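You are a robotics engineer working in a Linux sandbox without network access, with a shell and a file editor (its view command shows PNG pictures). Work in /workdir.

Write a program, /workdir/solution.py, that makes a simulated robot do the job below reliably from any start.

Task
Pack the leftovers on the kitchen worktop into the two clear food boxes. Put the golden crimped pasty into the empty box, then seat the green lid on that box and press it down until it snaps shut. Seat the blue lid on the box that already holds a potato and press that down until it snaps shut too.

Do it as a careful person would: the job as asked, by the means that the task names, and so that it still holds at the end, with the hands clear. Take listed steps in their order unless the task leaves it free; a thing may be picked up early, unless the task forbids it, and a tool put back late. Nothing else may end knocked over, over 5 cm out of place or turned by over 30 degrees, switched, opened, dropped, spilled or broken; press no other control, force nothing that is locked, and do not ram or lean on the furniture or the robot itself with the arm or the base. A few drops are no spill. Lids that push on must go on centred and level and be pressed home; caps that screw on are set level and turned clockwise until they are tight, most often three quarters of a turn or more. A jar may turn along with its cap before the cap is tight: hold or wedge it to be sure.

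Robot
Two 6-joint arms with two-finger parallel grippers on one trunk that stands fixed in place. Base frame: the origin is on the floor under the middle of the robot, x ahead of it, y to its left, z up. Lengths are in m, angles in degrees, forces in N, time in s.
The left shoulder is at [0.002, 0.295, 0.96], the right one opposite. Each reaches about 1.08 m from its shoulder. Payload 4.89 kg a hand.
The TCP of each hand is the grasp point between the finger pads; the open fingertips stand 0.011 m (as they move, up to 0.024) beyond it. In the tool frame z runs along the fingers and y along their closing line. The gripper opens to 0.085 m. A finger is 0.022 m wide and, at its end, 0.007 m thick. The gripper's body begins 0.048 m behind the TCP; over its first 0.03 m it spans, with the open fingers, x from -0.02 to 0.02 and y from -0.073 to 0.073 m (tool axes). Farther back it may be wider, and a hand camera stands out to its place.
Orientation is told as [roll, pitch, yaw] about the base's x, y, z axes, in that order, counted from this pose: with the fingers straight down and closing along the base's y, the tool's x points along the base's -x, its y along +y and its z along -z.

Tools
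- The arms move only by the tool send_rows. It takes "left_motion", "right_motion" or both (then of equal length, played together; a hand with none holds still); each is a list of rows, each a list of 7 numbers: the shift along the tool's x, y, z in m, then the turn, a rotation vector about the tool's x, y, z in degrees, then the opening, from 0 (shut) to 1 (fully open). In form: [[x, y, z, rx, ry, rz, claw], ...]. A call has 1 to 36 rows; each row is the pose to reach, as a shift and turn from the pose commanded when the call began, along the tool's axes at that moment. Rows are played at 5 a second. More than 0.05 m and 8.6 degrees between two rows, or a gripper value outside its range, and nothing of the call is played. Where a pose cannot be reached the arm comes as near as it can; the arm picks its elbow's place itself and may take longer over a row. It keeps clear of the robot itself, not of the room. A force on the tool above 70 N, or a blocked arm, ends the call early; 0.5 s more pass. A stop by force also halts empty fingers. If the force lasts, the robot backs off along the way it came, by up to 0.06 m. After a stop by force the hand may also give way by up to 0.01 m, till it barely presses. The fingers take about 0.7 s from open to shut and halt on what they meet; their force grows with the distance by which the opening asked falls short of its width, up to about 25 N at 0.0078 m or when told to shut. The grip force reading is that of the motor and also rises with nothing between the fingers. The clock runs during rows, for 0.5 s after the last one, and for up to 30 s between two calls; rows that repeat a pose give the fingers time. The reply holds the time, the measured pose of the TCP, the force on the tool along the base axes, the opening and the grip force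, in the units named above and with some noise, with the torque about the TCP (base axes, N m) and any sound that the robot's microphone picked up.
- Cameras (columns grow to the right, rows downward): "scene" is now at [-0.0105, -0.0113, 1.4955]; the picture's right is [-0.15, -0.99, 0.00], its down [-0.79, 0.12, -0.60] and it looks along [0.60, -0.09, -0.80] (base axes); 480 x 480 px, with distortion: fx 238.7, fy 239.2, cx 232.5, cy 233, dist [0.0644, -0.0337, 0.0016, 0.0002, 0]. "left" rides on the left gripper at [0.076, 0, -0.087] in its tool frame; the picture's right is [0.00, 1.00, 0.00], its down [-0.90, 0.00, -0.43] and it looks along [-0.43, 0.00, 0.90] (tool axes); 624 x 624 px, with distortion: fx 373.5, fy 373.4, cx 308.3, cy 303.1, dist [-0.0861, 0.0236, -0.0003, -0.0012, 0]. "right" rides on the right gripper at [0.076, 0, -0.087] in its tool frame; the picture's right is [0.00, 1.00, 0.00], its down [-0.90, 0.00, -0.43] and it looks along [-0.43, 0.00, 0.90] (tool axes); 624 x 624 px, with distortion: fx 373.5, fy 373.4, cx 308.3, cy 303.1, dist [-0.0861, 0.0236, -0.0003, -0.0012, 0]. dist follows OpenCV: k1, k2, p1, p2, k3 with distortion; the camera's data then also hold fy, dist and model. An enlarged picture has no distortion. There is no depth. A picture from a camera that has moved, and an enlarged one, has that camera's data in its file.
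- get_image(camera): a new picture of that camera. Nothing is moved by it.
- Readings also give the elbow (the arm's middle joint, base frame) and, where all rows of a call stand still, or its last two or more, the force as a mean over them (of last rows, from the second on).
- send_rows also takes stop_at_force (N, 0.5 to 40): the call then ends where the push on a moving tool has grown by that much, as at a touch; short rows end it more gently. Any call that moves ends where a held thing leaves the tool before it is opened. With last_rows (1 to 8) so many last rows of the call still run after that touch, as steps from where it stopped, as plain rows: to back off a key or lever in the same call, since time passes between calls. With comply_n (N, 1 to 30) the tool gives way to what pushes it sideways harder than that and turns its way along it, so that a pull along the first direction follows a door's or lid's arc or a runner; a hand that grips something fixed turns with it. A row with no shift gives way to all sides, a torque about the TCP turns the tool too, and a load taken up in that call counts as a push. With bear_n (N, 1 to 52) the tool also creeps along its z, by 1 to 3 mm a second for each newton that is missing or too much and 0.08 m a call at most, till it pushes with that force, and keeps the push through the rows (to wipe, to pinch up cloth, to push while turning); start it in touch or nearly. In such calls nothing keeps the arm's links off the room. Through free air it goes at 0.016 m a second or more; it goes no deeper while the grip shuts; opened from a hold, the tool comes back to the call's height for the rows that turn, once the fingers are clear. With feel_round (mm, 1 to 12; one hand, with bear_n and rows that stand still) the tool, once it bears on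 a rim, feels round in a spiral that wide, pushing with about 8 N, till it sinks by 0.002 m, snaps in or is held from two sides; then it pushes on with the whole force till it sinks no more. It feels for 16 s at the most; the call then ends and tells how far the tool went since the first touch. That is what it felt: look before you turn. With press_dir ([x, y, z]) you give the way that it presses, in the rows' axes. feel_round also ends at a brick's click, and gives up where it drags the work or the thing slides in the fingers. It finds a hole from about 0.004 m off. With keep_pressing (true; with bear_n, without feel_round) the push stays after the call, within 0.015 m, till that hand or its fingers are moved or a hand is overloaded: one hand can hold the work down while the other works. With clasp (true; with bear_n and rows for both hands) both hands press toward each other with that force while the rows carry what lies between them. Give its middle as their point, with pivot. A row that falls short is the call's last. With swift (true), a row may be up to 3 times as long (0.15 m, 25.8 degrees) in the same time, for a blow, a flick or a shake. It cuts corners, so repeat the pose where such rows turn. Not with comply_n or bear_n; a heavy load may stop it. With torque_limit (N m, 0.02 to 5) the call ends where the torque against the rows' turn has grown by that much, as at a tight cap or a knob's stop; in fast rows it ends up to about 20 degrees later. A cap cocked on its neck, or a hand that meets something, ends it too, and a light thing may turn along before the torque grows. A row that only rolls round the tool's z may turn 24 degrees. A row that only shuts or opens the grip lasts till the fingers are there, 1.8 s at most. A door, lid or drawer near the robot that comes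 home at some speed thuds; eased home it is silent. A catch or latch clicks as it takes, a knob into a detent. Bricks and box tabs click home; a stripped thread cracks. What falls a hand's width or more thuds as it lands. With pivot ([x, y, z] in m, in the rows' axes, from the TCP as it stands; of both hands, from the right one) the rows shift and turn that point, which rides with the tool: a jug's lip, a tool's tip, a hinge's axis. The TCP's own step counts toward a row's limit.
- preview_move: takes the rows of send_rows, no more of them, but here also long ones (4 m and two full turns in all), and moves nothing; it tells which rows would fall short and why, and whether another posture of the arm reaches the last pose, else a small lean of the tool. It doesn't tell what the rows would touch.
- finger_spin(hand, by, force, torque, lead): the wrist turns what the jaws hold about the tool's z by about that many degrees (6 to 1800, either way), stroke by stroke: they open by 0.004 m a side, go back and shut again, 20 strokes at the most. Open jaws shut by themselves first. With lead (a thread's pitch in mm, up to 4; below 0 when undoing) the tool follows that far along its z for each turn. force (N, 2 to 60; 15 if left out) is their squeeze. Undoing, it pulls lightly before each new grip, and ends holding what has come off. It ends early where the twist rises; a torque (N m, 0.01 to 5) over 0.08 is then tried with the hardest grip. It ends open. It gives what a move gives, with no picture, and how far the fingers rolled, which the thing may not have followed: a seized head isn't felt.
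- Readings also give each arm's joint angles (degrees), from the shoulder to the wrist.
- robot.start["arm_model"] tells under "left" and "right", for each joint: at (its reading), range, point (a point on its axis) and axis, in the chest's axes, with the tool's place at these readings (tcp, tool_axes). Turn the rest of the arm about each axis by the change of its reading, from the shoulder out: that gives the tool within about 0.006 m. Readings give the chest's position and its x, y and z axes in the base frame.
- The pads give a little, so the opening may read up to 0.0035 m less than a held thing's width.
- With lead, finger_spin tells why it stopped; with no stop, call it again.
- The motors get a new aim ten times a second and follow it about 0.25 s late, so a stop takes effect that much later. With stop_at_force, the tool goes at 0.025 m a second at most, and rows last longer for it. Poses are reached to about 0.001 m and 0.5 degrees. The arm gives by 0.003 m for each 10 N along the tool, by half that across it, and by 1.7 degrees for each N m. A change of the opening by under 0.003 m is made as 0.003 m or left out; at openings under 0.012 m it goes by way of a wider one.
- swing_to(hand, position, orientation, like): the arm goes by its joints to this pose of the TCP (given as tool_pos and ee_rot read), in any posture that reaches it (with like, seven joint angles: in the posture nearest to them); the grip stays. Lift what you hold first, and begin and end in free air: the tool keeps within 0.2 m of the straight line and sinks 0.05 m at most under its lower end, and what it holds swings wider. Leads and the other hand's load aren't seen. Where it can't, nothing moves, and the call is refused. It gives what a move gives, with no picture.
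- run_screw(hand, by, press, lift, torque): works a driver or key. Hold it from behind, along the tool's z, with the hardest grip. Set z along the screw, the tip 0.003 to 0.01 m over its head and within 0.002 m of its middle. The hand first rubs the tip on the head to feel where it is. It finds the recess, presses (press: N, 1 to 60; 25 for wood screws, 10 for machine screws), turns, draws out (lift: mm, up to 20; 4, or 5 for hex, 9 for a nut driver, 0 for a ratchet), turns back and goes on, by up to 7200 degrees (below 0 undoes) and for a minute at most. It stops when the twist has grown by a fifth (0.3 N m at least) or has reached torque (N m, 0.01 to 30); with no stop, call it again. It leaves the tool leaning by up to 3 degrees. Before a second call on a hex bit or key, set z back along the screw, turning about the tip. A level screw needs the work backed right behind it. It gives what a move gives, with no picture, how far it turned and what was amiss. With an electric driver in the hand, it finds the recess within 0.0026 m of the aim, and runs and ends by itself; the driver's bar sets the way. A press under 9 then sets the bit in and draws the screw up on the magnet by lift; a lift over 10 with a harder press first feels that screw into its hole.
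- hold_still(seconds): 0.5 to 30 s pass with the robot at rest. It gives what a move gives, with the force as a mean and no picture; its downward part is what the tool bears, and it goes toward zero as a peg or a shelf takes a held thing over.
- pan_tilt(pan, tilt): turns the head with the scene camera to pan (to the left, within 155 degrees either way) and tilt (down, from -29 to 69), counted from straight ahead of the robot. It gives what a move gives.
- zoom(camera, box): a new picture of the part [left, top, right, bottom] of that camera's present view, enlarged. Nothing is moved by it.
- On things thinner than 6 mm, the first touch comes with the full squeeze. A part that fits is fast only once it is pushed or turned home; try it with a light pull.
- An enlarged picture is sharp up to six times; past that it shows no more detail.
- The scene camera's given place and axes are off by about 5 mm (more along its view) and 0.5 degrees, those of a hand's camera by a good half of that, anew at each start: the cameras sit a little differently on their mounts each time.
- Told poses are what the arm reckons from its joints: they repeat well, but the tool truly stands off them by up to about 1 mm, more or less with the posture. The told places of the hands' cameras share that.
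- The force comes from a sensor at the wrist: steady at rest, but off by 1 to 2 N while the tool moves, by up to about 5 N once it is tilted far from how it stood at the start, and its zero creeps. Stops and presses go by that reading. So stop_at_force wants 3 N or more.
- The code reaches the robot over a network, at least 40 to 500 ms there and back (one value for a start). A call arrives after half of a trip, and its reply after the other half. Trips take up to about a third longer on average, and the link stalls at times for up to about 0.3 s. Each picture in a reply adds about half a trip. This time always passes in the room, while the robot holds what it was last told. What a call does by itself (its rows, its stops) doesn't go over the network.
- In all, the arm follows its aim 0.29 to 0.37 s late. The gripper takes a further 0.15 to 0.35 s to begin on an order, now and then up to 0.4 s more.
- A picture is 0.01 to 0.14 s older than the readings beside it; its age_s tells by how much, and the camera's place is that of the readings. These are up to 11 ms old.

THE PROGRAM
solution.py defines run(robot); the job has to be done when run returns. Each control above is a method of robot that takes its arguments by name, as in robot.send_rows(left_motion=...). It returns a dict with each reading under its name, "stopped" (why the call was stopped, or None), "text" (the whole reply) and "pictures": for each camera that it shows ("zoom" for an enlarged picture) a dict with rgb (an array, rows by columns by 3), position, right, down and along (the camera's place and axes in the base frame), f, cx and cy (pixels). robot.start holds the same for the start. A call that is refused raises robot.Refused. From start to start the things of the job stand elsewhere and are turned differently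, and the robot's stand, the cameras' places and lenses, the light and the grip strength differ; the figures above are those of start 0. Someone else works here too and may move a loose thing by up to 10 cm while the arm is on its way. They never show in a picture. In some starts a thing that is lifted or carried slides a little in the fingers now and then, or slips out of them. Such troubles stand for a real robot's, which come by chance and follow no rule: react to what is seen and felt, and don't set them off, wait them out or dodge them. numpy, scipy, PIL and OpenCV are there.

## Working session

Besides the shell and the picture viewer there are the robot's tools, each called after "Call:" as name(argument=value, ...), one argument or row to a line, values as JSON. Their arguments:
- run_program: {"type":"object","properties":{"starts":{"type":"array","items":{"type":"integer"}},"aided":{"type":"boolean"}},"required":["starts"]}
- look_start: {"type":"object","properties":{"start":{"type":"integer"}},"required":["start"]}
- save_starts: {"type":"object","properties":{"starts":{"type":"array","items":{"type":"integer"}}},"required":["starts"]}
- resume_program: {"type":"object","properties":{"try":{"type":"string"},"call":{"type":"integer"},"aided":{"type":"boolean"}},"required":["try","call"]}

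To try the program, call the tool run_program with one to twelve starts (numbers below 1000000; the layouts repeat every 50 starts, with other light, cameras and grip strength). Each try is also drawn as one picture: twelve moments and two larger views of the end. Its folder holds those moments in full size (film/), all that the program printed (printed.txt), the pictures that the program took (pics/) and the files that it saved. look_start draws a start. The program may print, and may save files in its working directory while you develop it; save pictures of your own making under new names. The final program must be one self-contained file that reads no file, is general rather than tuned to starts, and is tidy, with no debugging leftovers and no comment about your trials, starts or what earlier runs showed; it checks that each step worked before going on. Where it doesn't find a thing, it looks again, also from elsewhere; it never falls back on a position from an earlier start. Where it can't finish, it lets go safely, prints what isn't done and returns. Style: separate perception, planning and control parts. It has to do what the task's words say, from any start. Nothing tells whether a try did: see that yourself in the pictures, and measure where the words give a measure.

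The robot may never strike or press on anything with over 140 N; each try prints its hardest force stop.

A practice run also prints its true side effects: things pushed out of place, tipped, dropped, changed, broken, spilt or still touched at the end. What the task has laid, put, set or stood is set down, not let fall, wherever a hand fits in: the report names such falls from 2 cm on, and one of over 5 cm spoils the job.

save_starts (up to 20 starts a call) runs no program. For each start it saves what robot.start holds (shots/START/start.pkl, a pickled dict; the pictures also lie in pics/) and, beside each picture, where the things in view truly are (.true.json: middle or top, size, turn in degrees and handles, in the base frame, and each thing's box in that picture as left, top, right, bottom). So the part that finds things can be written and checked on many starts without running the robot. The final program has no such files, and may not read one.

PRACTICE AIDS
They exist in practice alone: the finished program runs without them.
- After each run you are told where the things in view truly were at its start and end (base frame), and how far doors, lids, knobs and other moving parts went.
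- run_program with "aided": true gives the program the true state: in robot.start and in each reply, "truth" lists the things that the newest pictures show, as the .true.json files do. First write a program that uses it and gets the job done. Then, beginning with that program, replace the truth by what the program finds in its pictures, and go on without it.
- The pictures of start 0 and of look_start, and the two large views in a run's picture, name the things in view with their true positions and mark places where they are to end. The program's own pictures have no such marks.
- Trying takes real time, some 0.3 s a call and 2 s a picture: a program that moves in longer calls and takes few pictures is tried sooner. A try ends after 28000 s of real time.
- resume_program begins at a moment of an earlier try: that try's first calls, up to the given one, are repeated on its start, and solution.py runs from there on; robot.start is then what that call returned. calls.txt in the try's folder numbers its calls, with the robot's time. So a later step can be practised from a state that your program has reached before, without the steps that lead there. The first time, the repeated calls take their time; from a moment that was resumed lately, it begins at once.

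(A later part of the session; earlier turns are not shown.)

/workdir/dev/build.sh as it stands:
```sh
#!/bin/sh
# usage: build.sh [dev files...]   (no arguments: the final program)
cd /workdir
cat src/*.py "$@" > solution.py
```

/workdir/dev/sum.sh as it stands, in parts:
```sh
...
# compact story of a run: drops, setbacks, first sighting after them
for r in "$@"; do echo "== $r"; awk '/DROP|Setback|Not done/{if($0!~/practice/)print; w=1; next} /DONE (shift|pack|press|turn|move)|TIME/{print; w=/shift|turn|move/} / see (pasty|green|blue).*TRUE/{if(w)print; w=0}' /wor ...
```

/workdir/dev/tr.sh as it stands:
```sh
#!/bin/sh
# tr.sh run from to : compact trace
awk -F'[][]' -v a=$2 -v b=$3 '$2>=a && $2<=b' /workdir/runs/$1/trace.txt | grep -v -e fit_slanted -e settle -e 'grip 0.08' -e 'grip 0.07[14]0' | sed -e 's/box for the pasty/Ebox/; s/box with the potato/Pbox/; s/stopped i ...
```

Call:
run_program(
  starts=[100,101,108,109,110,111,114,116,117,118,121,122],
  aided=true,
)

```text
start 100: the program ran to its end; ended at 305 s after 142 calls; force stops 0; side effects: none; picture: runs/059_start100/film.png
truly, at the start (base frame, m): pasty middle [0.737, 0.054, 0.947], turned 20.0 degrees; food box middle [0.577, -0.132, 0.96], turned -94.0 degrees; food box middle [0.481, 0.052, 0.96], turned -94.0 degrees; lid middle [0.45, -0.287, 0.948], turned -94.0 degrees; saucepan lid middle [0.634, -0.497, 1.045], turned -154.0 degrees; baking potato middle [0.481, 0.052, 0.959], turned -94.0 degrees; lid middle [0.501, 0.221, 0.948], turned -94.0 degrees; saucepan middle [0.56, -0.534, 0.979], turned -154.0 degrees
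truly, at the end (base frame, m): pasty middle [0.578, -0.132, 0.962], turned 81.0 degrees; food box middle [0.584, -0.132, 0.96], turned -95.0 degrees; food box middle [0.485, 0.052, 0.96], turned -93.0 degrees; third cooker-side wall cupboard cupboard door middle [0.702, -0.32, 1.678], turned to 0.0 degrees (shut 0.0, open 94.0)
truly, parts that move: third cooker-side wall cupboard cupboard door turns from 0 (shut) to 94 (open) degrees: 0 at the start, 0 to 0 on the way, 0 at the end; top north units drawer slides from 0 (shut) to 475 (open) mm: 0 at the start, 0 to 0 on the way, 0 at the end; dial turns from 0 (shut) to 355 (open) degrees: 0 at the start, 0 to 0 on the way, 0 at the end; second north units drawer slides from 0 (shut) to 475 (open) mm: 0 at the start, 0 to 0 on the way, 0 at the end; pressure cooker stop button slides from 0 (shut) to 3 (open) mm: -0 at the start, -0 to -0 on the way, -0 at the end; third north units drawer slides from 0 (shut) to 475 (open) mm: 0 at the start, 0 to 0 on the way, 0 at the end; pressure cooker lid catch slides from 0 (shut) to 20 (open) mm: 0 at the start, 0 to 0 on the way, 0 at the end; pressure cooker start button slides from 0 (shut) to 3 (open) mm: -0 at the start, -0 to -0 on the way, -0 at the end

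start 101: the program ran to its end; ended at 423 s after 182 calls; force stops 0; side effects: none; picture: runs/059_start101/film.png
truly, at the start (base frame, m): pasty middle [0.882, 0.102, 0.947], turned -93.0 degrees; food box middle [0.678, -0.041, 0.96], turned 69.0 degrees; food box middle [0.483, 0.137, 0.96], turned -87.0 degrees; lid middle [0.489, -0.204, 0.948], turned -87.0 degrees; baking potato middle [0.483, 0.137, 0.959], turned -87.0 degrees; lid middle [0.484, 0.307, 0.948], turned -87.0 degrees
truly, at the end (base frame, m): pasty middle [0.628, -0.045, 0.962], turned -116.0 degrees; food box middle [0.622, -0.046, 0.96], turned 68.0 degrees; food box middle [0.486, 0.137, 0.96], turned -87.0 degrees; second cooker-side wall cupboard cupboard door middle [0.726, 0.138, 1.678], turned to 0.0 degrees (shut 0.0, open 94.0); third cooker-side wall cupboard cupboard door middle [0.744, -0.208, 1.678], turned to 0.0 degrees (shut 0.0, open 94.0)
truly, parts that move: second cooker-side wall cupboard cupboard door turns from 0 (shut) to 94 (open) degrees: 0 at the start, 0 to 0 on the way, 0 at the end; third cooker-side wall cupboard cupboard door turns from 0 (shut) to 94 (open) degrees: 0 at the start, 0 to 0 on the way, 0 at the end; top north units drawer slides from 0 (shut) to 475 (open) mm: 0 at the start, 0 to 0 on the way, 0 at the end; dial turns from 0 (shut) to 355 (open) degrees: 0 at the start, 0 to 0 on the way, 0 at the end; second north units drawer slides from 0 (shut) to 475 (open) mm: 0 at the start, 0 to 0 on the way, 0 at the end; pressure cooker stop button slides from 0 (shut) to 3 (open) mm: -0 at the start, -0 to -0 on the way, -0 at the end; pressure cooker lid catch slides from 0 (shut) to 20 (open) mm: 0 at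 the start, 0 to 0 on the way, 0 at the end; pressure cooker start button slides from 0 (shut) to 3 (open) mm: -0 at the start, -0 to -0 on the way, -0 at the end

start 108: the program ran to its end; ended at 260 s after 133 calls; force stops 0; side effects: none; picture: runs/059_start108/film.png
truly, at the start (base frame, m): pasty middle [0.89, -0.242, 0.947], turned -114.0 degrees; food box middle [0.712, -0.217, 0.96], turned -7.0 degrees; food box middle [0.496, 0.035, 0.96], turned -96.0 degrees; saucepan lid middle [0.629, -0.519, 1.045], turned -156.0 degrees; baking potato middle [0.496, 0.035, 0.959], turned -96.0 degrees; lid middle [0.452, -0.302, 0.948], turned -96.0 degrees; lid middle [0.522, 0.204, 0.948], turned -96.0 degrees; saucepan middle [0.553, -0.553, 0.979], turned -156.0 degrees
truly, at the end (base frame, m): pasty middle [0.716, -0.218, 0.962], turned 168.0 degrees; food box middle [0.713, -0.212, 0.96], turned -8.0 degrees; food box middle [0.5, 0.036, 0.96], turned -96.0 degrees; third cooker-side wall cupboard cupboard door middle [0.703, -0.344, 1.678], turned to 0.0 degrees (shut 0.0, open 94.0)
truly, parts that move: third cooker-side wall cupboard cupboard door turns from 0 (shut) to 94 (open) degrees: 0 at the start, 0 to 0 on the way, 0 at the end; top north units drawer slides from 0 (shut) to 475 (open) mm: 0 at the start, 0 to 0 on the way, 0 at the end; dial turns from 0 (shut) to 355 (open) degrees: 0 at the start, 0 to 0 on the way, 0 at the end; second north units drawer slides from 0 (shut) to 475 (open) mm: 0 at the start, 0 to 0 on the way, 0 at the end; pressure cooker stop button slides from 0 (shut) to 3 (open) mm: -0 at the start, -0 to -0 on the way, -0 at the end; pressure cooker lid catch slides from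 0 (shut) to 20 (open) mm: 0 at the start, 0 to 0 on the way, 0 at the end; pressure cooker start button slides from 0 (shut) to 3 (open) mm: -0 at the start, -0 to -0 on the way, -0 at the end

start 109: the program ran to its end; ended at 329 s after 150 calls; force stops 0; side effects: none; picture: runs/059_start109/film.png
truly, at the start (base frame, m): pasty middle [0.728, -0.03, 0.947], turned -42.0 degrees; food box middle [0.571, -0.06, 0.96], turned -89.0 degrees; food box middle [0.498, 0.119, 0.96], turned -89.0 degrees; lid middle [0.494, -0.221, 0.948], turned -89.0 degrees; saucepan lid middle [0.694, -0.416, 1.045], turned -149.0 degrees; baking potato middle [0.498, 0.119, 0.959], turned -89.0 degrees; saucepan middle [0.623, -0.459, 0.979], turned -149.0 degrees; lid middle [0.505, 0.289, 0.948], turned -89.0 degrees
truly, at the end (base frame, m): pasty middle [0.619, -0.093, 0.961], turned -88.0 degrees; food box middle [0.613, -0.094, 0.96], turned -89.0 degrees; food box middle [0.502, 0.119, 0.96], turned -89.0 degrees; third cooker-side wall cupboard cupboard door middle [0.748, -0.234, 1.678], turned to 0.0 degrees (shut 0.0, open 94.0)
truly, parts that move: third cooker-side wall cupboard cupboard door turns from 0 (shut) to 94 (open) degrees: 0 at the start, 0 to 0 on the way, 0 at the end; top north units drawer slides from 0 (shut) to 475 (open) mm: 0 at the start, 0 to 0 on the way, 0 at the end; dial turns from 0 (shut) to 355 (open) degrees: 0 at the start, 0 to 0 on the way, 0 at the end; second north units drawer slides from 0 (shut) to 475 (open) mm: 0 at the start, 0 to 0 on the way, 0 at the end; pressure cooker stop button slides from 0 (shut) to 3 (open) mm: -0 at the start, -0 to -0 on the way, -0 at the end; pressure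 cooker lid catch slides from 0 (shut) to 20 (open) mm: 0 at the start, 0 to 0 on the way, 0 at the end; pressure cooker start button slides from 0 (shut) to 3 (open) mm: -0 at the start, -0 to -0 on the way, -0 at the end

start 110: the program ran to its end; ended at 405 s after 159 calls; force stops 0; side effects: none; picture: runs/059_start110/film.png
truly, at the start (base frame, m): pasty middle [0.709, 0.126, 0.947], turned 25.0 degrees; food box middle [0.775, -0.117, 0.96], turned -65.0 degrees; food box middle [0.518, 0.136, 0.96], turned -86.0 degrees; lid middle [0.529, -0.204, 0.948], turned -86.0 degrees; baking potato middle [0.518, 0.136, 0.959], turned -86.0 degrees; lid middle [0.517, 0.306, 0.948], turned -86.0 degrees
truly, at the end (base frame, m): pasty middle [0.784, -0.116, 0.963], turned -63.0 degrees; food box middle [0.778, -0.116, 0.96], turned -64.0 degrees; food box middle [0.522, 0.135, 0.96], turned -87.0 degrees
truly, parts that move: top north units drawer slides from 0 (shut) to 475 (open) mm: 0 at the start, 0 to 0 on the way, 0 at the end; dial turns from 0 (shut) to 355 (open) degrees: 0 at the start, 0 to 0 on the way, 0 at the end; second north units drawer slides from 0 (shut) to 475 (open) mm: 0 at the start, 0 to 0 on the way, 0 at the end; third north units drawer slides from 0 (shut) to 475 (open) mm: 0 at the start, 0 to 0 on the way, 0 at the end; pressure cooker stop button slides from 0 (shut) to 3 (open) mm: -0 at the start, -0 to -0 on the way, -0 at the end; pressure cooker lid catch slides from 0 (shut) to 20 (open) mm: 0 at the start, 0 to 0 on the way, 0 at the end; pressure cooker start button slides from 0 (shut) to 3 (open) mm: -0 at the start, -0 to -0 on the way, -0 at the end

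start 111: the program ran to its end; ended at 370 s after 177 calls; force stops 0; side effects: none; picture: runs/059_start111/film.png
truly, at the start (base frame, m): pasty middle [0.665, 0.068, 0.947], turned -64.0 degrees; food box middle [0.7, -0.143, 0.96], turned 175.0 degrees; food box middle [0.493, 0.14, 0.96], turned -92.0 degrees; lid middle [0.472, -0.2, 0.948], turned -92.0 degrees; saucepan lid middle [0.662, -0.405, 1.045], turned -152.0 degrees; saucepan middle [0.588, -0.444, 0.979], turned -152.0 degrees; baking potato middle [0.493, 0.14, 0.959], turned -92.0 degrees; lid middle [0.509, 0.309, 0.948], turned -92.0 degrees
truly, at the end (base frame, m): pasty middle [0.703, -0.13, 0.962], turned -6.0 degrees; food box middle [0.702, -0.135, 0.96], turned 176.0 degrees; food box middle [0.497, 0.139, 0.96], turned -92.0 degrees; third cooker-side wall cupboard cupboard door middle [0.725, -0.225, 1.678], turned to 0.0 degrees (shut 0.0, open 94.0); second cooker-side wall cupboard cupboard door middle [0.736, 0.12, 1.678], turned to 0.0 degrees (shut 0.0, open 94.0)
truly, parts that move: second cooker-side wall cupboard cupboard door turns from 0 (shut) to 94 (open) degrees: 0 at the start, 0 to 0 on the way, 0 at the end; third cooker-side wall cupboard cupboard door turns from 0 (shut) to 94 (open) degrees: 0 at the start, 0 to 0 on the way, 0 at the end; top north units drawer slides from 0 (shut) to 475 (open) mm: 0 at the start, 0 to 0 on the way, 0 at the end; dial turns from 0 (shut) to 355 (open) degrees: 0 at the start, 0 to 0 on the way, 0 at the end; second north units drawer slides from 0 (shut) to 475 (open) mm: 0 at the start, 0 to 0 on the way, 0 at the end; pressure cooker stop button slides from 0 (shut) to 3 (open) mm: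 -0 at the start, -0 to -0 on the way, -0 at the end; pressure cooker lid catch slides from 0 (shut) to 20 (open) mm: 0 at the start, 0 to 0 on the way, 0 at the end; pressure cooker start button slides from 0 (shut) to 3 (open) mm: -0 at the start, -0 to -0 on the way, -0 at the end

start 114: the program ran to its end; ended at 369 s after 166 calls; force stops 0; side effects: none; picture: runs/059_start114/film.png
truly, at the start (base frame, m): pasty middle [0.684, 0.197, 0.947], turned -141.0 degrees; food box middle [0.636, -0.19, 0.96], turned 101.0 degrees; food box middle [0.46, 0.124, 0.96], turned -92.0 degrees; baking potato middle [0.46, 0.124, 0.959], turned -92.0 degrees; lid middle [0.475, 0.294, 0.948], turned -92.0 degrees; lid middle [0.439, -0.215, 0.948], turned -92.0 degrees; baking potato middle [0.656, 0.339, 0.954], turned -92.0 degrees
truly, at the end (base frame, m): pasty middle [0.637, -0.19, 0.963], turned -78.0 degrees; food box middle [0.631, -0.19, 0.96], turned 101.0 degrees; food box middle [0.464, 0.125, 0.96], turned -92.0 degrees; third cooker-side wall cupboard cupboard door middle [0.692, -0.24, 1.678], turned to 0.0 degrees (shut 0.0, open 94.0); second cooker-side wall cupboard cupboard door middle [0.703, 0.106, 1.678], turned to 0.0 degrees (shut 0.0, open 94.0)
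truly, parts that move: second cooker-side wall cupboard cupboard door turns from 0 (shut) to 94 (open) degrees: 0 at the start, 0 to 0 on the way, 0 at the end; third cooker-side wall cupboard cupboard door turns from 0 (shut) to 94 (open) degrees: 0 at the start, 0 to 0 on the way, 0 at the end; top north units drawer slides from 0 (shut) to 475 (open) mm: 0 at the start, 0 to 0 on the way, 0 at the end; dial turns from 0 (shut) to 355 (open) degrees: 0 at the start, 0 to 0 on the way, 0 at the end; second north units drawer slides from 0 (shut) to 475 (open) mm: 0 at the start, 0 to 0 on the way, 0 at the end; pressure cooker stop button slides from 0 (shut) to 3 (open) mm: -0 at the start, -0 to -0 on the way, -0 at the end; pressure cooker lid claw slides from 0 (shut) to 20 (open) mm: 0 at the start, 0 to 0 on the way, 0 at the end; pressure cooker lid catch slides from 0 (shut) to 20 (open) mm: 0 at the start, 0 to 0 on the way, 0 at the end

start 116: the program ran to its end; ended at 318 s after 140 calls; force stops 0; side effects: none; picture: runs/059_start116/film.png
truly, at the start (base frame, m): pasty middle [0.64, 0.026, 0.947], turned -9.0 degrees; food box middle [0.587, -0.153, 0.96], turned -31.0 degrees; food box middle [0.45, 0.166, 0.96], turned -91.0 degrees; lid middle [0.432, -0.173, 0.948], turned -91.0 degrees; baking potato middle [0.45, 0.166, 0.959], turned -91.0 degrees; saucepan lid middle [0.624, -0.377, 1.045], turned -151.0 degrees; saucepan middle [0.551, -0.416, 0.979], turned -151.0 degrees; lid middle [0.464, 0.336, 0.948], turned -91.0 degrees
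truly, at the end (base frame, m): food box middle [0.588, -0.151, 0.96], turned -28.0 degrees; food box middle [0.454, 0.166, 0.96], turned -92.0 degrees; third cooker-side wall cupboard cupboard door middle [0.685, -0.197, 1.678], turned to 0.0 degrees (shut 0.0, open 94.0); second cooker-side wall cupboard cupboard door middle [0.694, 0.149, 1.678], turned to 0.0 degrees (shut 0.0, open 94.0)
truly, parts that move: second cooker-side wall cupboard cupboard door turns from 0 (shut) to 94 (open) degrees: 0 at the start, 0 to 0 on the way, 0 at the end; third cooker-side wall cupboard cupboard door turns from 0 (shut) to 94 (open) degrees: 0 at the start, 0 to 0 on the way, 0 at the end; top north units drawer slides from 0 (shut) to 475 (open) mm: 0 at the start, 0 to 0 on the way, 0 at the end; dial turns from 0 (shut) to 355 (open) degrees: 0 at the start, 0 to 0 on the way, 0 at the end; second north units drawer slides from 0 (shut) to 475 (open) mm: 0 at the start, 0 to 0 on the way, 0 at the end; pressure cooker stop button slides from 0 (shut) to 3 (open) mm: -0 at the start, -0 to -0 on the way, -0 at the end; pressure cooker lid catch slides from 0 (shut) to 20 (open) mm: 0 at the start, 0 to 0 on the way, 0 at the end; pressure cooker start button slides from 0 (shut) to 3 (open) mm: -0 at the start, -0 to -0 on the way, -0 at the end

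start 117: the program ran to its end; ended at 308 s after 131 calls; force stops 0; side effects: none; picture: runs/059_start117/film.png
truly, at the start (base frame, m): pasty middle [0.657, 0.065, 0.947], turned -51.0 degrees; food box middle [0.627, -0.144, 0.96], turned -78.0 degrees; food box middle [0.465, 0.167, 0.96], turned -88.0 degrees; lid middle [0.466, -0.174, 0.948], turned -88.0 degrees; baking potato middle [0.465, 0.167, 0.959], turned -88.0 degrees; lid middle [0.47, 0.337, 0.948], turned -88.0 degrees; saucepan lid middle [0.669, -0.366, 1.045], turned -148.0 degrees; saucepan middle [0.598, -0.41, 0.979], turned -148.0 degrees; baking potato middle [0.648, 0.392, 0.954], turned -88.0 degrees
truly, at the end (base frame, m): pasty middle [0.61, -0.187, 0.962], turned -72.0 degrees; food box middle [0.605, -0.187, 0.96], turned -78.0 degrees; food box middle [0.469, 0.167, 0.96], turned -88.0 degrees; second cooker-side wall cupboard cupboard door middle [0.709, 0.163, 1.678], turned to 0.0 degrees (shut 0.0, open 94.0); third cooker-side wall cupboard cupboard door middle [0.72, -0.183, 1.678], turned to 0.0 degrees (shut 0.0, open 94.0)
truly, parts that move: second cooker-side wall cupboard cupboard door turns from 0 (shut) to 94 (open) degrees: 0 at the start, 0 to 0 on the way, 0 at the end; third cooker-side wall cupboard cupboard door turns from 0 (shut) to 94 (open) degrees: 0 at the start, 0 to 0 on the way, 0 at the end; top north units drawer slides from 0 (shut) to 475 (open) mm: 0 at the start, 0 to 0 on the way, 0 at the end; second north units drawer slides from 0 (shut) to 475 (open) mm: 0 at the start, 0 to 0 on the way, 0 at the end; dial turns from 0 (shut) to 355 (open) degrees: 0 at the start, 0 to 0 on the way, 0 at the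 end; third north units drawer slides from 0 (shut) to 475 (open) mm: 0 at the start, 0 to 0 on the way, 0 at the end; pressure cooker stop button slides from 0 (shut) to 3 (open) mm: -0 at the start, -0 to -0 on the way, -0 at the end; pressure cooker lid catch slides from 0 (shut) to 20 (open) mm: 0 at the start, 0 to 0 on the way, 0 at the end

start 118: the program ran to its end; ended at 705 s after 293 calls; force stops 0; side effects: none; picture: runs/059_start118/film.png
truly, at the start (base frame, m): pasty middle [0.794, -0.029, 0.947], turned -74.0 degrees; food box middle [0.727, -0.216, 0.96], turned 115.0 degrees; food box middle [0.493, 0.11, 0.96], turned -96.0 degrees; baking potato middle [0.493, 0.11, 0.959], turned -96.0 degrees; lid middle [0.448, -0.227, 0.948], turned -96.0 degrees; lid middle [0.521, 0.278, 0.948], turned -96.0 degrees; saucepan lid middle [0.624, -0.445, 1.045], turned -156.0 degrees; saucepan middle [0.548, -0.479, 0.979], turned -156.0 degrees; baking potato middle [0.705, 0.309, 0.954], turned -96.0 degrees
truly, at the end (base frame, m): food box middle [0.722, -0.217, 0.96], turned 114.0 degrees; food box middle [0.498, 0.108, 0.96], turned -96.0 degrees; third cooker-side wall cupboard cupboard door middle [0.699, -0.271, 1.678], turned to 0.0 degrees (shut 0.0, open 94.0)
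truly, parts that move: third cooker-side wall cupboard cupboard door turns from 0 (shut) to 94 (open) degrees: 0 at the start, 0 to 0 on the way, 0 at the end; top north units drawer slides from 0 (shut) to 475 (open) mm: 0 at the start, 0 to 0 on the way, 0 at the end; dial turns from 0 (shut) to 355 (open) degrees: 0 at the start, 0 to 0 on the way, 0 at the end; second north units drawer slides from 0 (shut) to 475 (open) mm: 0 at the start, 0 to 0 on the way, 0 at the end; pressure cooker stop button slides from 0 (shut) to 3 (open) mm: -0 at the start, -0 to -0 on the way, -0 at the end; pressure cooker lid catch slides from 0 (shut) to 20 (open) mm: 0 at the start, 0 to 0 on the way, 0 at the end; pressure cooker start button slides from 0 (shut) to 3 (open) mm: -0 at the start, -0 to -0 on the way, -0 at the end

start 121: the program ran to its end; ended at 371 s after 159 calls; force stops 0; side effects: none; picture: runs/059_start121/film.png
truly, at the start (base frame, m): pasty middle [0.883, 0.036, 0.947], turned -75.0 degrees; food box middle [0.656, 0.198, 0.96], turned -32.0 degrees; food box middle [0.466, 0.159, 0.96], turned -85.0 degrees; lid middle [0.46, 0.329, 0.948], turned -85.0 degrees; baking potato middle [0.466, 0.159, 0.959], turned -85.0 degrees; lid middle [0.486, -0.18, 0.948], turned -85.0 degrees; baking potato middle [0.635, 0.395, 0.954], turned -85.0 degrees
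truly, at the end (base frame, m): pasty middle [0.654, 0.198, 0.962], turned -37.0 degrees; food box middle [0.652, 0.193, 0.96], turned -32.0 degrees; food box middle [0.47, 0.159, 0.96], turned -85.0 degrees; second cooker-side wall cupboard cupboard door middle [0.709, 0.17, 1.678], turned to 0.0 degrees (shut 0.0, open 94.0); third cooker-side wall cupboard cupboard door middle [0.74, -0.175, 1.678], turned to 0.0 degrees (shut 0.0, open 94.0)
truly, parts that move: second cooker-side wall cupboard cupboard door turns from 0 (shut) to 94 (open) degrees: 0 at the start, 0 to 0 on the way, 0 at the end; third cooker-side wall cupboard cupboard door turns from 0 (shut) to 94 (open) degrees: 0 at the start, 0 to 0 on the way, 0 at the end; top north units drawer slides from 0 (shut) to 475 (open) mm: 0 at the start, 0 to 0 on the way, 0 at the end; dial turns from 0 (shut) to 355 (open) degrees: 0 at the start, 0 to 0 on the way, 0 at the end; second north units drawer slides from 0 (shut) to 475 (open) mm: 0 at the start, 0 to 0 on the way, 0 at the end; pressure cooker stop button slides from 0 (shut) to 3 (open) mm: -0 at the start, -0 to -0 on the way, -0 at the end; pressure cooker lid catch slides from 0 (shut) to 20 (open) mm: 0 at the start, 0 to 0 on the way, 0 at the end; pressure cooker start button slides from 0 (shut) to 3 (open) mm: -0 at the start, -0 to -0 on the way, -0 at the end

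start 122: the program ran to its end; ended at 250 s after 126 calls; force stops 0; side effects: none; picture: runs/059_start122/film.png
truly, at the start (base frame, m): pasty middle [0.637, 0.077, 0.947], turned -107.0 degrees; food box middle [0.633, -0.191, 0.96], turned 60.0 degrees; food box middle [0.491, 0.1, 0.96], turned -97.0 degrees; lid middle [0.442, -0.237, 0.948], turned -97.0 degrees; saucepan lid middle [0.615, -0.456, 1.045], turned -157.0 degrees; baking potato middle [0.491, 0.1, 0.959], turned -97.0 degrees; saucepan middle [0.539, -0.489, 0.979], turned -157.0 degrees; lid middle [0.521, 0.268, 0.948], turned -97.0 degrees
truly, at the end (base frame, m): pasty middle [0.632, -0.192, 0.963], turned -118.0 degrees; food box middle [0.628, -0.187, 0.96], turned 60.0 degrees; food box middle [0.495, 0.099, 0.96], turned -97.0 degrees; third cooker-side wall cupboard cupboard door middle [0.692, -0.283, 1.678], turned to 0.0 degrees (shut 0.0, open 94.0)
truly, parts that move: third cooker-side wall cupboard cupboard door turns from 0 (shut) to 94 (open) degrees: 0 at the start, 0 to 0 on the way, 0 at the end; top north units drawer slides from 0 (shut) to 475 (open) mm: 0 at the start, 0 to 0 on the way, 0 at the end; dial turns from 0 (shut) to 355 (open) degrees: 0 at the start, 0 to 0 on the way, 0 at the end; second north units drawer slides from 0 (shut) to 475 (open) mm: 0 at the start, 0 to 0 on the way, 0 at the end; third north units drawer slides from 0 (shut) to 475 (open) mm: 0 at the start, 0 to 0 on the way, 0 at the end; pressure cooker stop button slides from 0 (shut) to 3 (open) mm: -0 at the start, -0 to -0 on the way, -0 at the end; pressure cooker lid catch slides from 0 (shut) to 20 (open) mm: 0 at the start, 0 to 0 on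 the way, 0 at the end; pressure cooker start button slides from 0 (shut) to 3 (open) mm: -0 at the start, -0 to -0 on the way, -0 at the end
```

```bash
cd /workdir; for d in runs/059_*; do echo "== $d snaps $(grep -c 'heard snap' $d/trace.txt) $(grep 'END pasty' $d/trace.txt | cut -d' ' -f3-8)"; grep -E "STROKE|Setback|Not done|leant|DONE (shift|turn)" $d/trace.txt | sed 's/PRINT Setback: //; s/stopped in row//; s/; the comm.*//' | cut -c1-100; done
```

```text
== runs/059_start100 snaps 2 pasty [0.578, -0.132, 0.962] 81.0 24
[97]  5 (right hand): the held thing left the tool
== runs/059_start101 snaps 2 pasty [0.628, -0.045, 0.962] -116.0 25
[86] the green lid does not lie on the box
== runs/059_start108 snaps 2 pasty [0.716, -0.218, 0.962] 168.0 25
== runs/059_start109 snaps 2 pasty [0.619, -0.093, 0.961] -88.0 22
[33]  7 (right hand): the held thing left the tool
== runs/059_start110 snaps 2 pasty [0.784, -0.116, 0.963] -63.0 25
[96]  5 (right hand): the held thing left the tool
[114]  6 (right hand): the held thing left the tool
== runs/059_start111 snaps 2 pasty [0.703, -0.13, 0.962] -6.0 25
[21] the pasty has been moved
[63]  6 (right hand): the held thing left the tool
[91]  3 (right hand): the held thing left the tool
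== runs/059_start114 snaps 2 pasty [0.637, -0.19, 0.963] -78.0 25
[46]  10 (left hand): the held thing left the tool
== runs/059_start116 snaps 2 pasty [0.591, -0.147, 0.962] -23.0 24
[21] the pasty has been moved
== runs/059_start117 snaps 2 pasty [0.61, -0.187, 0.962] -72.0 24
== runs/059_start118 snaps 2 pasty [0.725, -0.211, 0.964] -67.0 26
[55]  3 (right hand): the held thing left the tool
[72]  10 (right hand): the held thing left the tool
[126]  5 (right hand): the held thing left the tool
[139] the fingers missed the lid's rim
[159]  4 (right hand): the held thing left the tool
[184]  4 (left hand): the held thing left the tool
[197]  9 (left hand): the held thing left the tool
[219]  10 (left hand): the held thing left the tool
[247] the blue lid caught on the rim
== runs/059_start121 snaps 2 pasty [0.654, 0.198, 0.962] -37.0 24
[55]  8 (left hand): the held thing left the tool
[73]  6 (left hand): the held thing left the tool
== runs/059_start122 snaps 2 pasty [0.632, -0.192, 0.963] -118.0 25
```

```bash
cd /workdir && dev/tr.sh 059_start101 55 100; echo; dev/tr.sh 059_start118 219 255
```

```text
[56] feel False [-0.3 -0.2  0.8] z 1.0082 gap 0.0692 g 3.5
[57] grip 0.0722 z 1.0078 gap 0.0720 g 0.1
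[61] see Ebox 0.94/1.00 [0.6223 -0.0465 y68.3] TRUE [0.622, -0.047, 0.96] y69.0 t0
[61] see pasty 0.93/1.00 [0.6255 -0.0445 0.9670 y45.5 t157.7] TRUE [0.628, -0.047, 0.963] y-112.0 t25
[61] DONE pack_pasty left lean 0
[63] see Ebox 0.94/1.00 [0.6222 -0.0468 y68.3] TRUE [0.622, -0.047, 0.96] y69.0 t0
[65] see green lid 0.97/1.00 [0.4891 -0.2039 0.9570 y92.7] TRUE [0.489, -0.204, 0.948] y-87.0 t0
[67] check_unmoved green lid 0.81/0.81 (0.5 -0.2 0.0 mm; 0.0 0.0 -0.2 deg) [0.4892 -0.2035 0.9570 y92.5] TRUE [0.489, -0.204, 0.948] y-87.0 t0
[68] feel False [ 0.1 -0.2  0.4] z 1.0026 gap 0.0300 g 0.0
[70] feel True [-0.3  0.6  7.7] z 0.9769 gap 0.0300 g 0.2
[74] grip 0.0000 z 0.9788 gap 0.0120 g 20.9
[75] DONE pick_up left lean 0
[77] check_load green lid 0.53/0.53 (1.1 0.0 -1.6 mm; -2.2 0.0 0.0 deg) [0.5620 -0.0211 1.0306 y68.4 t2.1] TRUE [0.562, -0.022, 1.021] y-112.0 t3
[78] bring_over Ebox 0.38/0.39 (0.9 -0.7 0.0 mm; 0.0 0.0 0.1 deg) [0.6232 -0.0462 y68.4] TRUE [0.622, -0.047, 0.96] y69.0 t0
[81] feel False [ 0.3  0.1 -0.1] z 1.0265 gap 0.0120 g 20.7
[83] check_load green lid 0.55/0.55 (1.2 0.0 -2.0 mm; -2.7 0.1 0.0 deg) [0.6196 -0.0439 1.0013 y67.9 t0.6] TRUE [0.62, -0.044, 0.992] y-112.0 t0
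[86] feel True [-0.5 -0.1  6.2] z 1.0233 gap 0.0000 g 18.0
[86] PRINT Setback: the green lid does not lie on the box
[87] grip 0.0120 z 1.0238 gap 0.0120 g 0.1
[88] DONE set_down left lean 0

[219] PRINT   [219] STOP  10 (left hand): the held thing left the tool
[219] PRINT Setback:  10 (left hand): the held thing left the tool
[220] grip 0.0120 z 1.0250 gap 0.0121 g 0.1
[221] DONE set_down left lean 9
[224] see blue lid 1.00/1.00 [0.4877 0.1100 1.0050 y84.1 t9.4] TRUE [0.49, 0.11, 0.996] y-96.0 t9
[226] feel False [-0.1  0.2  0.5] z 1.0572 gap 0.0299 g 0.1
[228] feel True [-0.1 -0.3  5.8] z 1.0299 gap 0.0299 g 0.0
[232] grip 0.0000 z 1.0307 gap 0.0121 g 38.0
[234] DONE pick_up left lean 0
[236] check_load blue lid 0.54/0.56 (0.8 0.1 -0.9 mm; -1.2 -0.1 0.0 deg) [0.5584 0.1020 1.0293 y-95.8 t1.4] TRUE [0.558, 0.102, 1.02] y84.0 t1
[237] bring_over Pbox 0.31/0.39 (0.1 0.7 0.0 mm; 0.0 0.0 0.0 deg) [0.4929 0.1097 y83.9] TRUE [0.493, 0.11, 0.96] y-96.0 t0
[247] feel True [0.4 0.4 4.3] z 1.0282 gap 0.0121 g 38.0
[247] PRINT Setback: the blue lid caught on the rim
[250] feel True [0.3 0.1 3.2] z 0.9792 gap 0.0121 g 38.1
[251] grip 0.0241 z 0.9792 gap 0.0235 g 0.1
[252] DONE set_down left lean 0
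[255] see Pbox 0.93/1.00 [0.4934 0.1093 y83.8] TRUE [0.493, 0.11, 0.96] y-96.0 t0
```

```bash
cd /workdir; dev/build.sh && python3 -m py_compile solution.py && grep -n -i -E "truth|open\(|pickle|trace|debug|start [0-9]" solution.py; wc -l solution.py; md5sum solution.py
```

```text
1590 solution.py
4c8af9d2414c9052ec7e93f4e8ee6f46  solution.py
```

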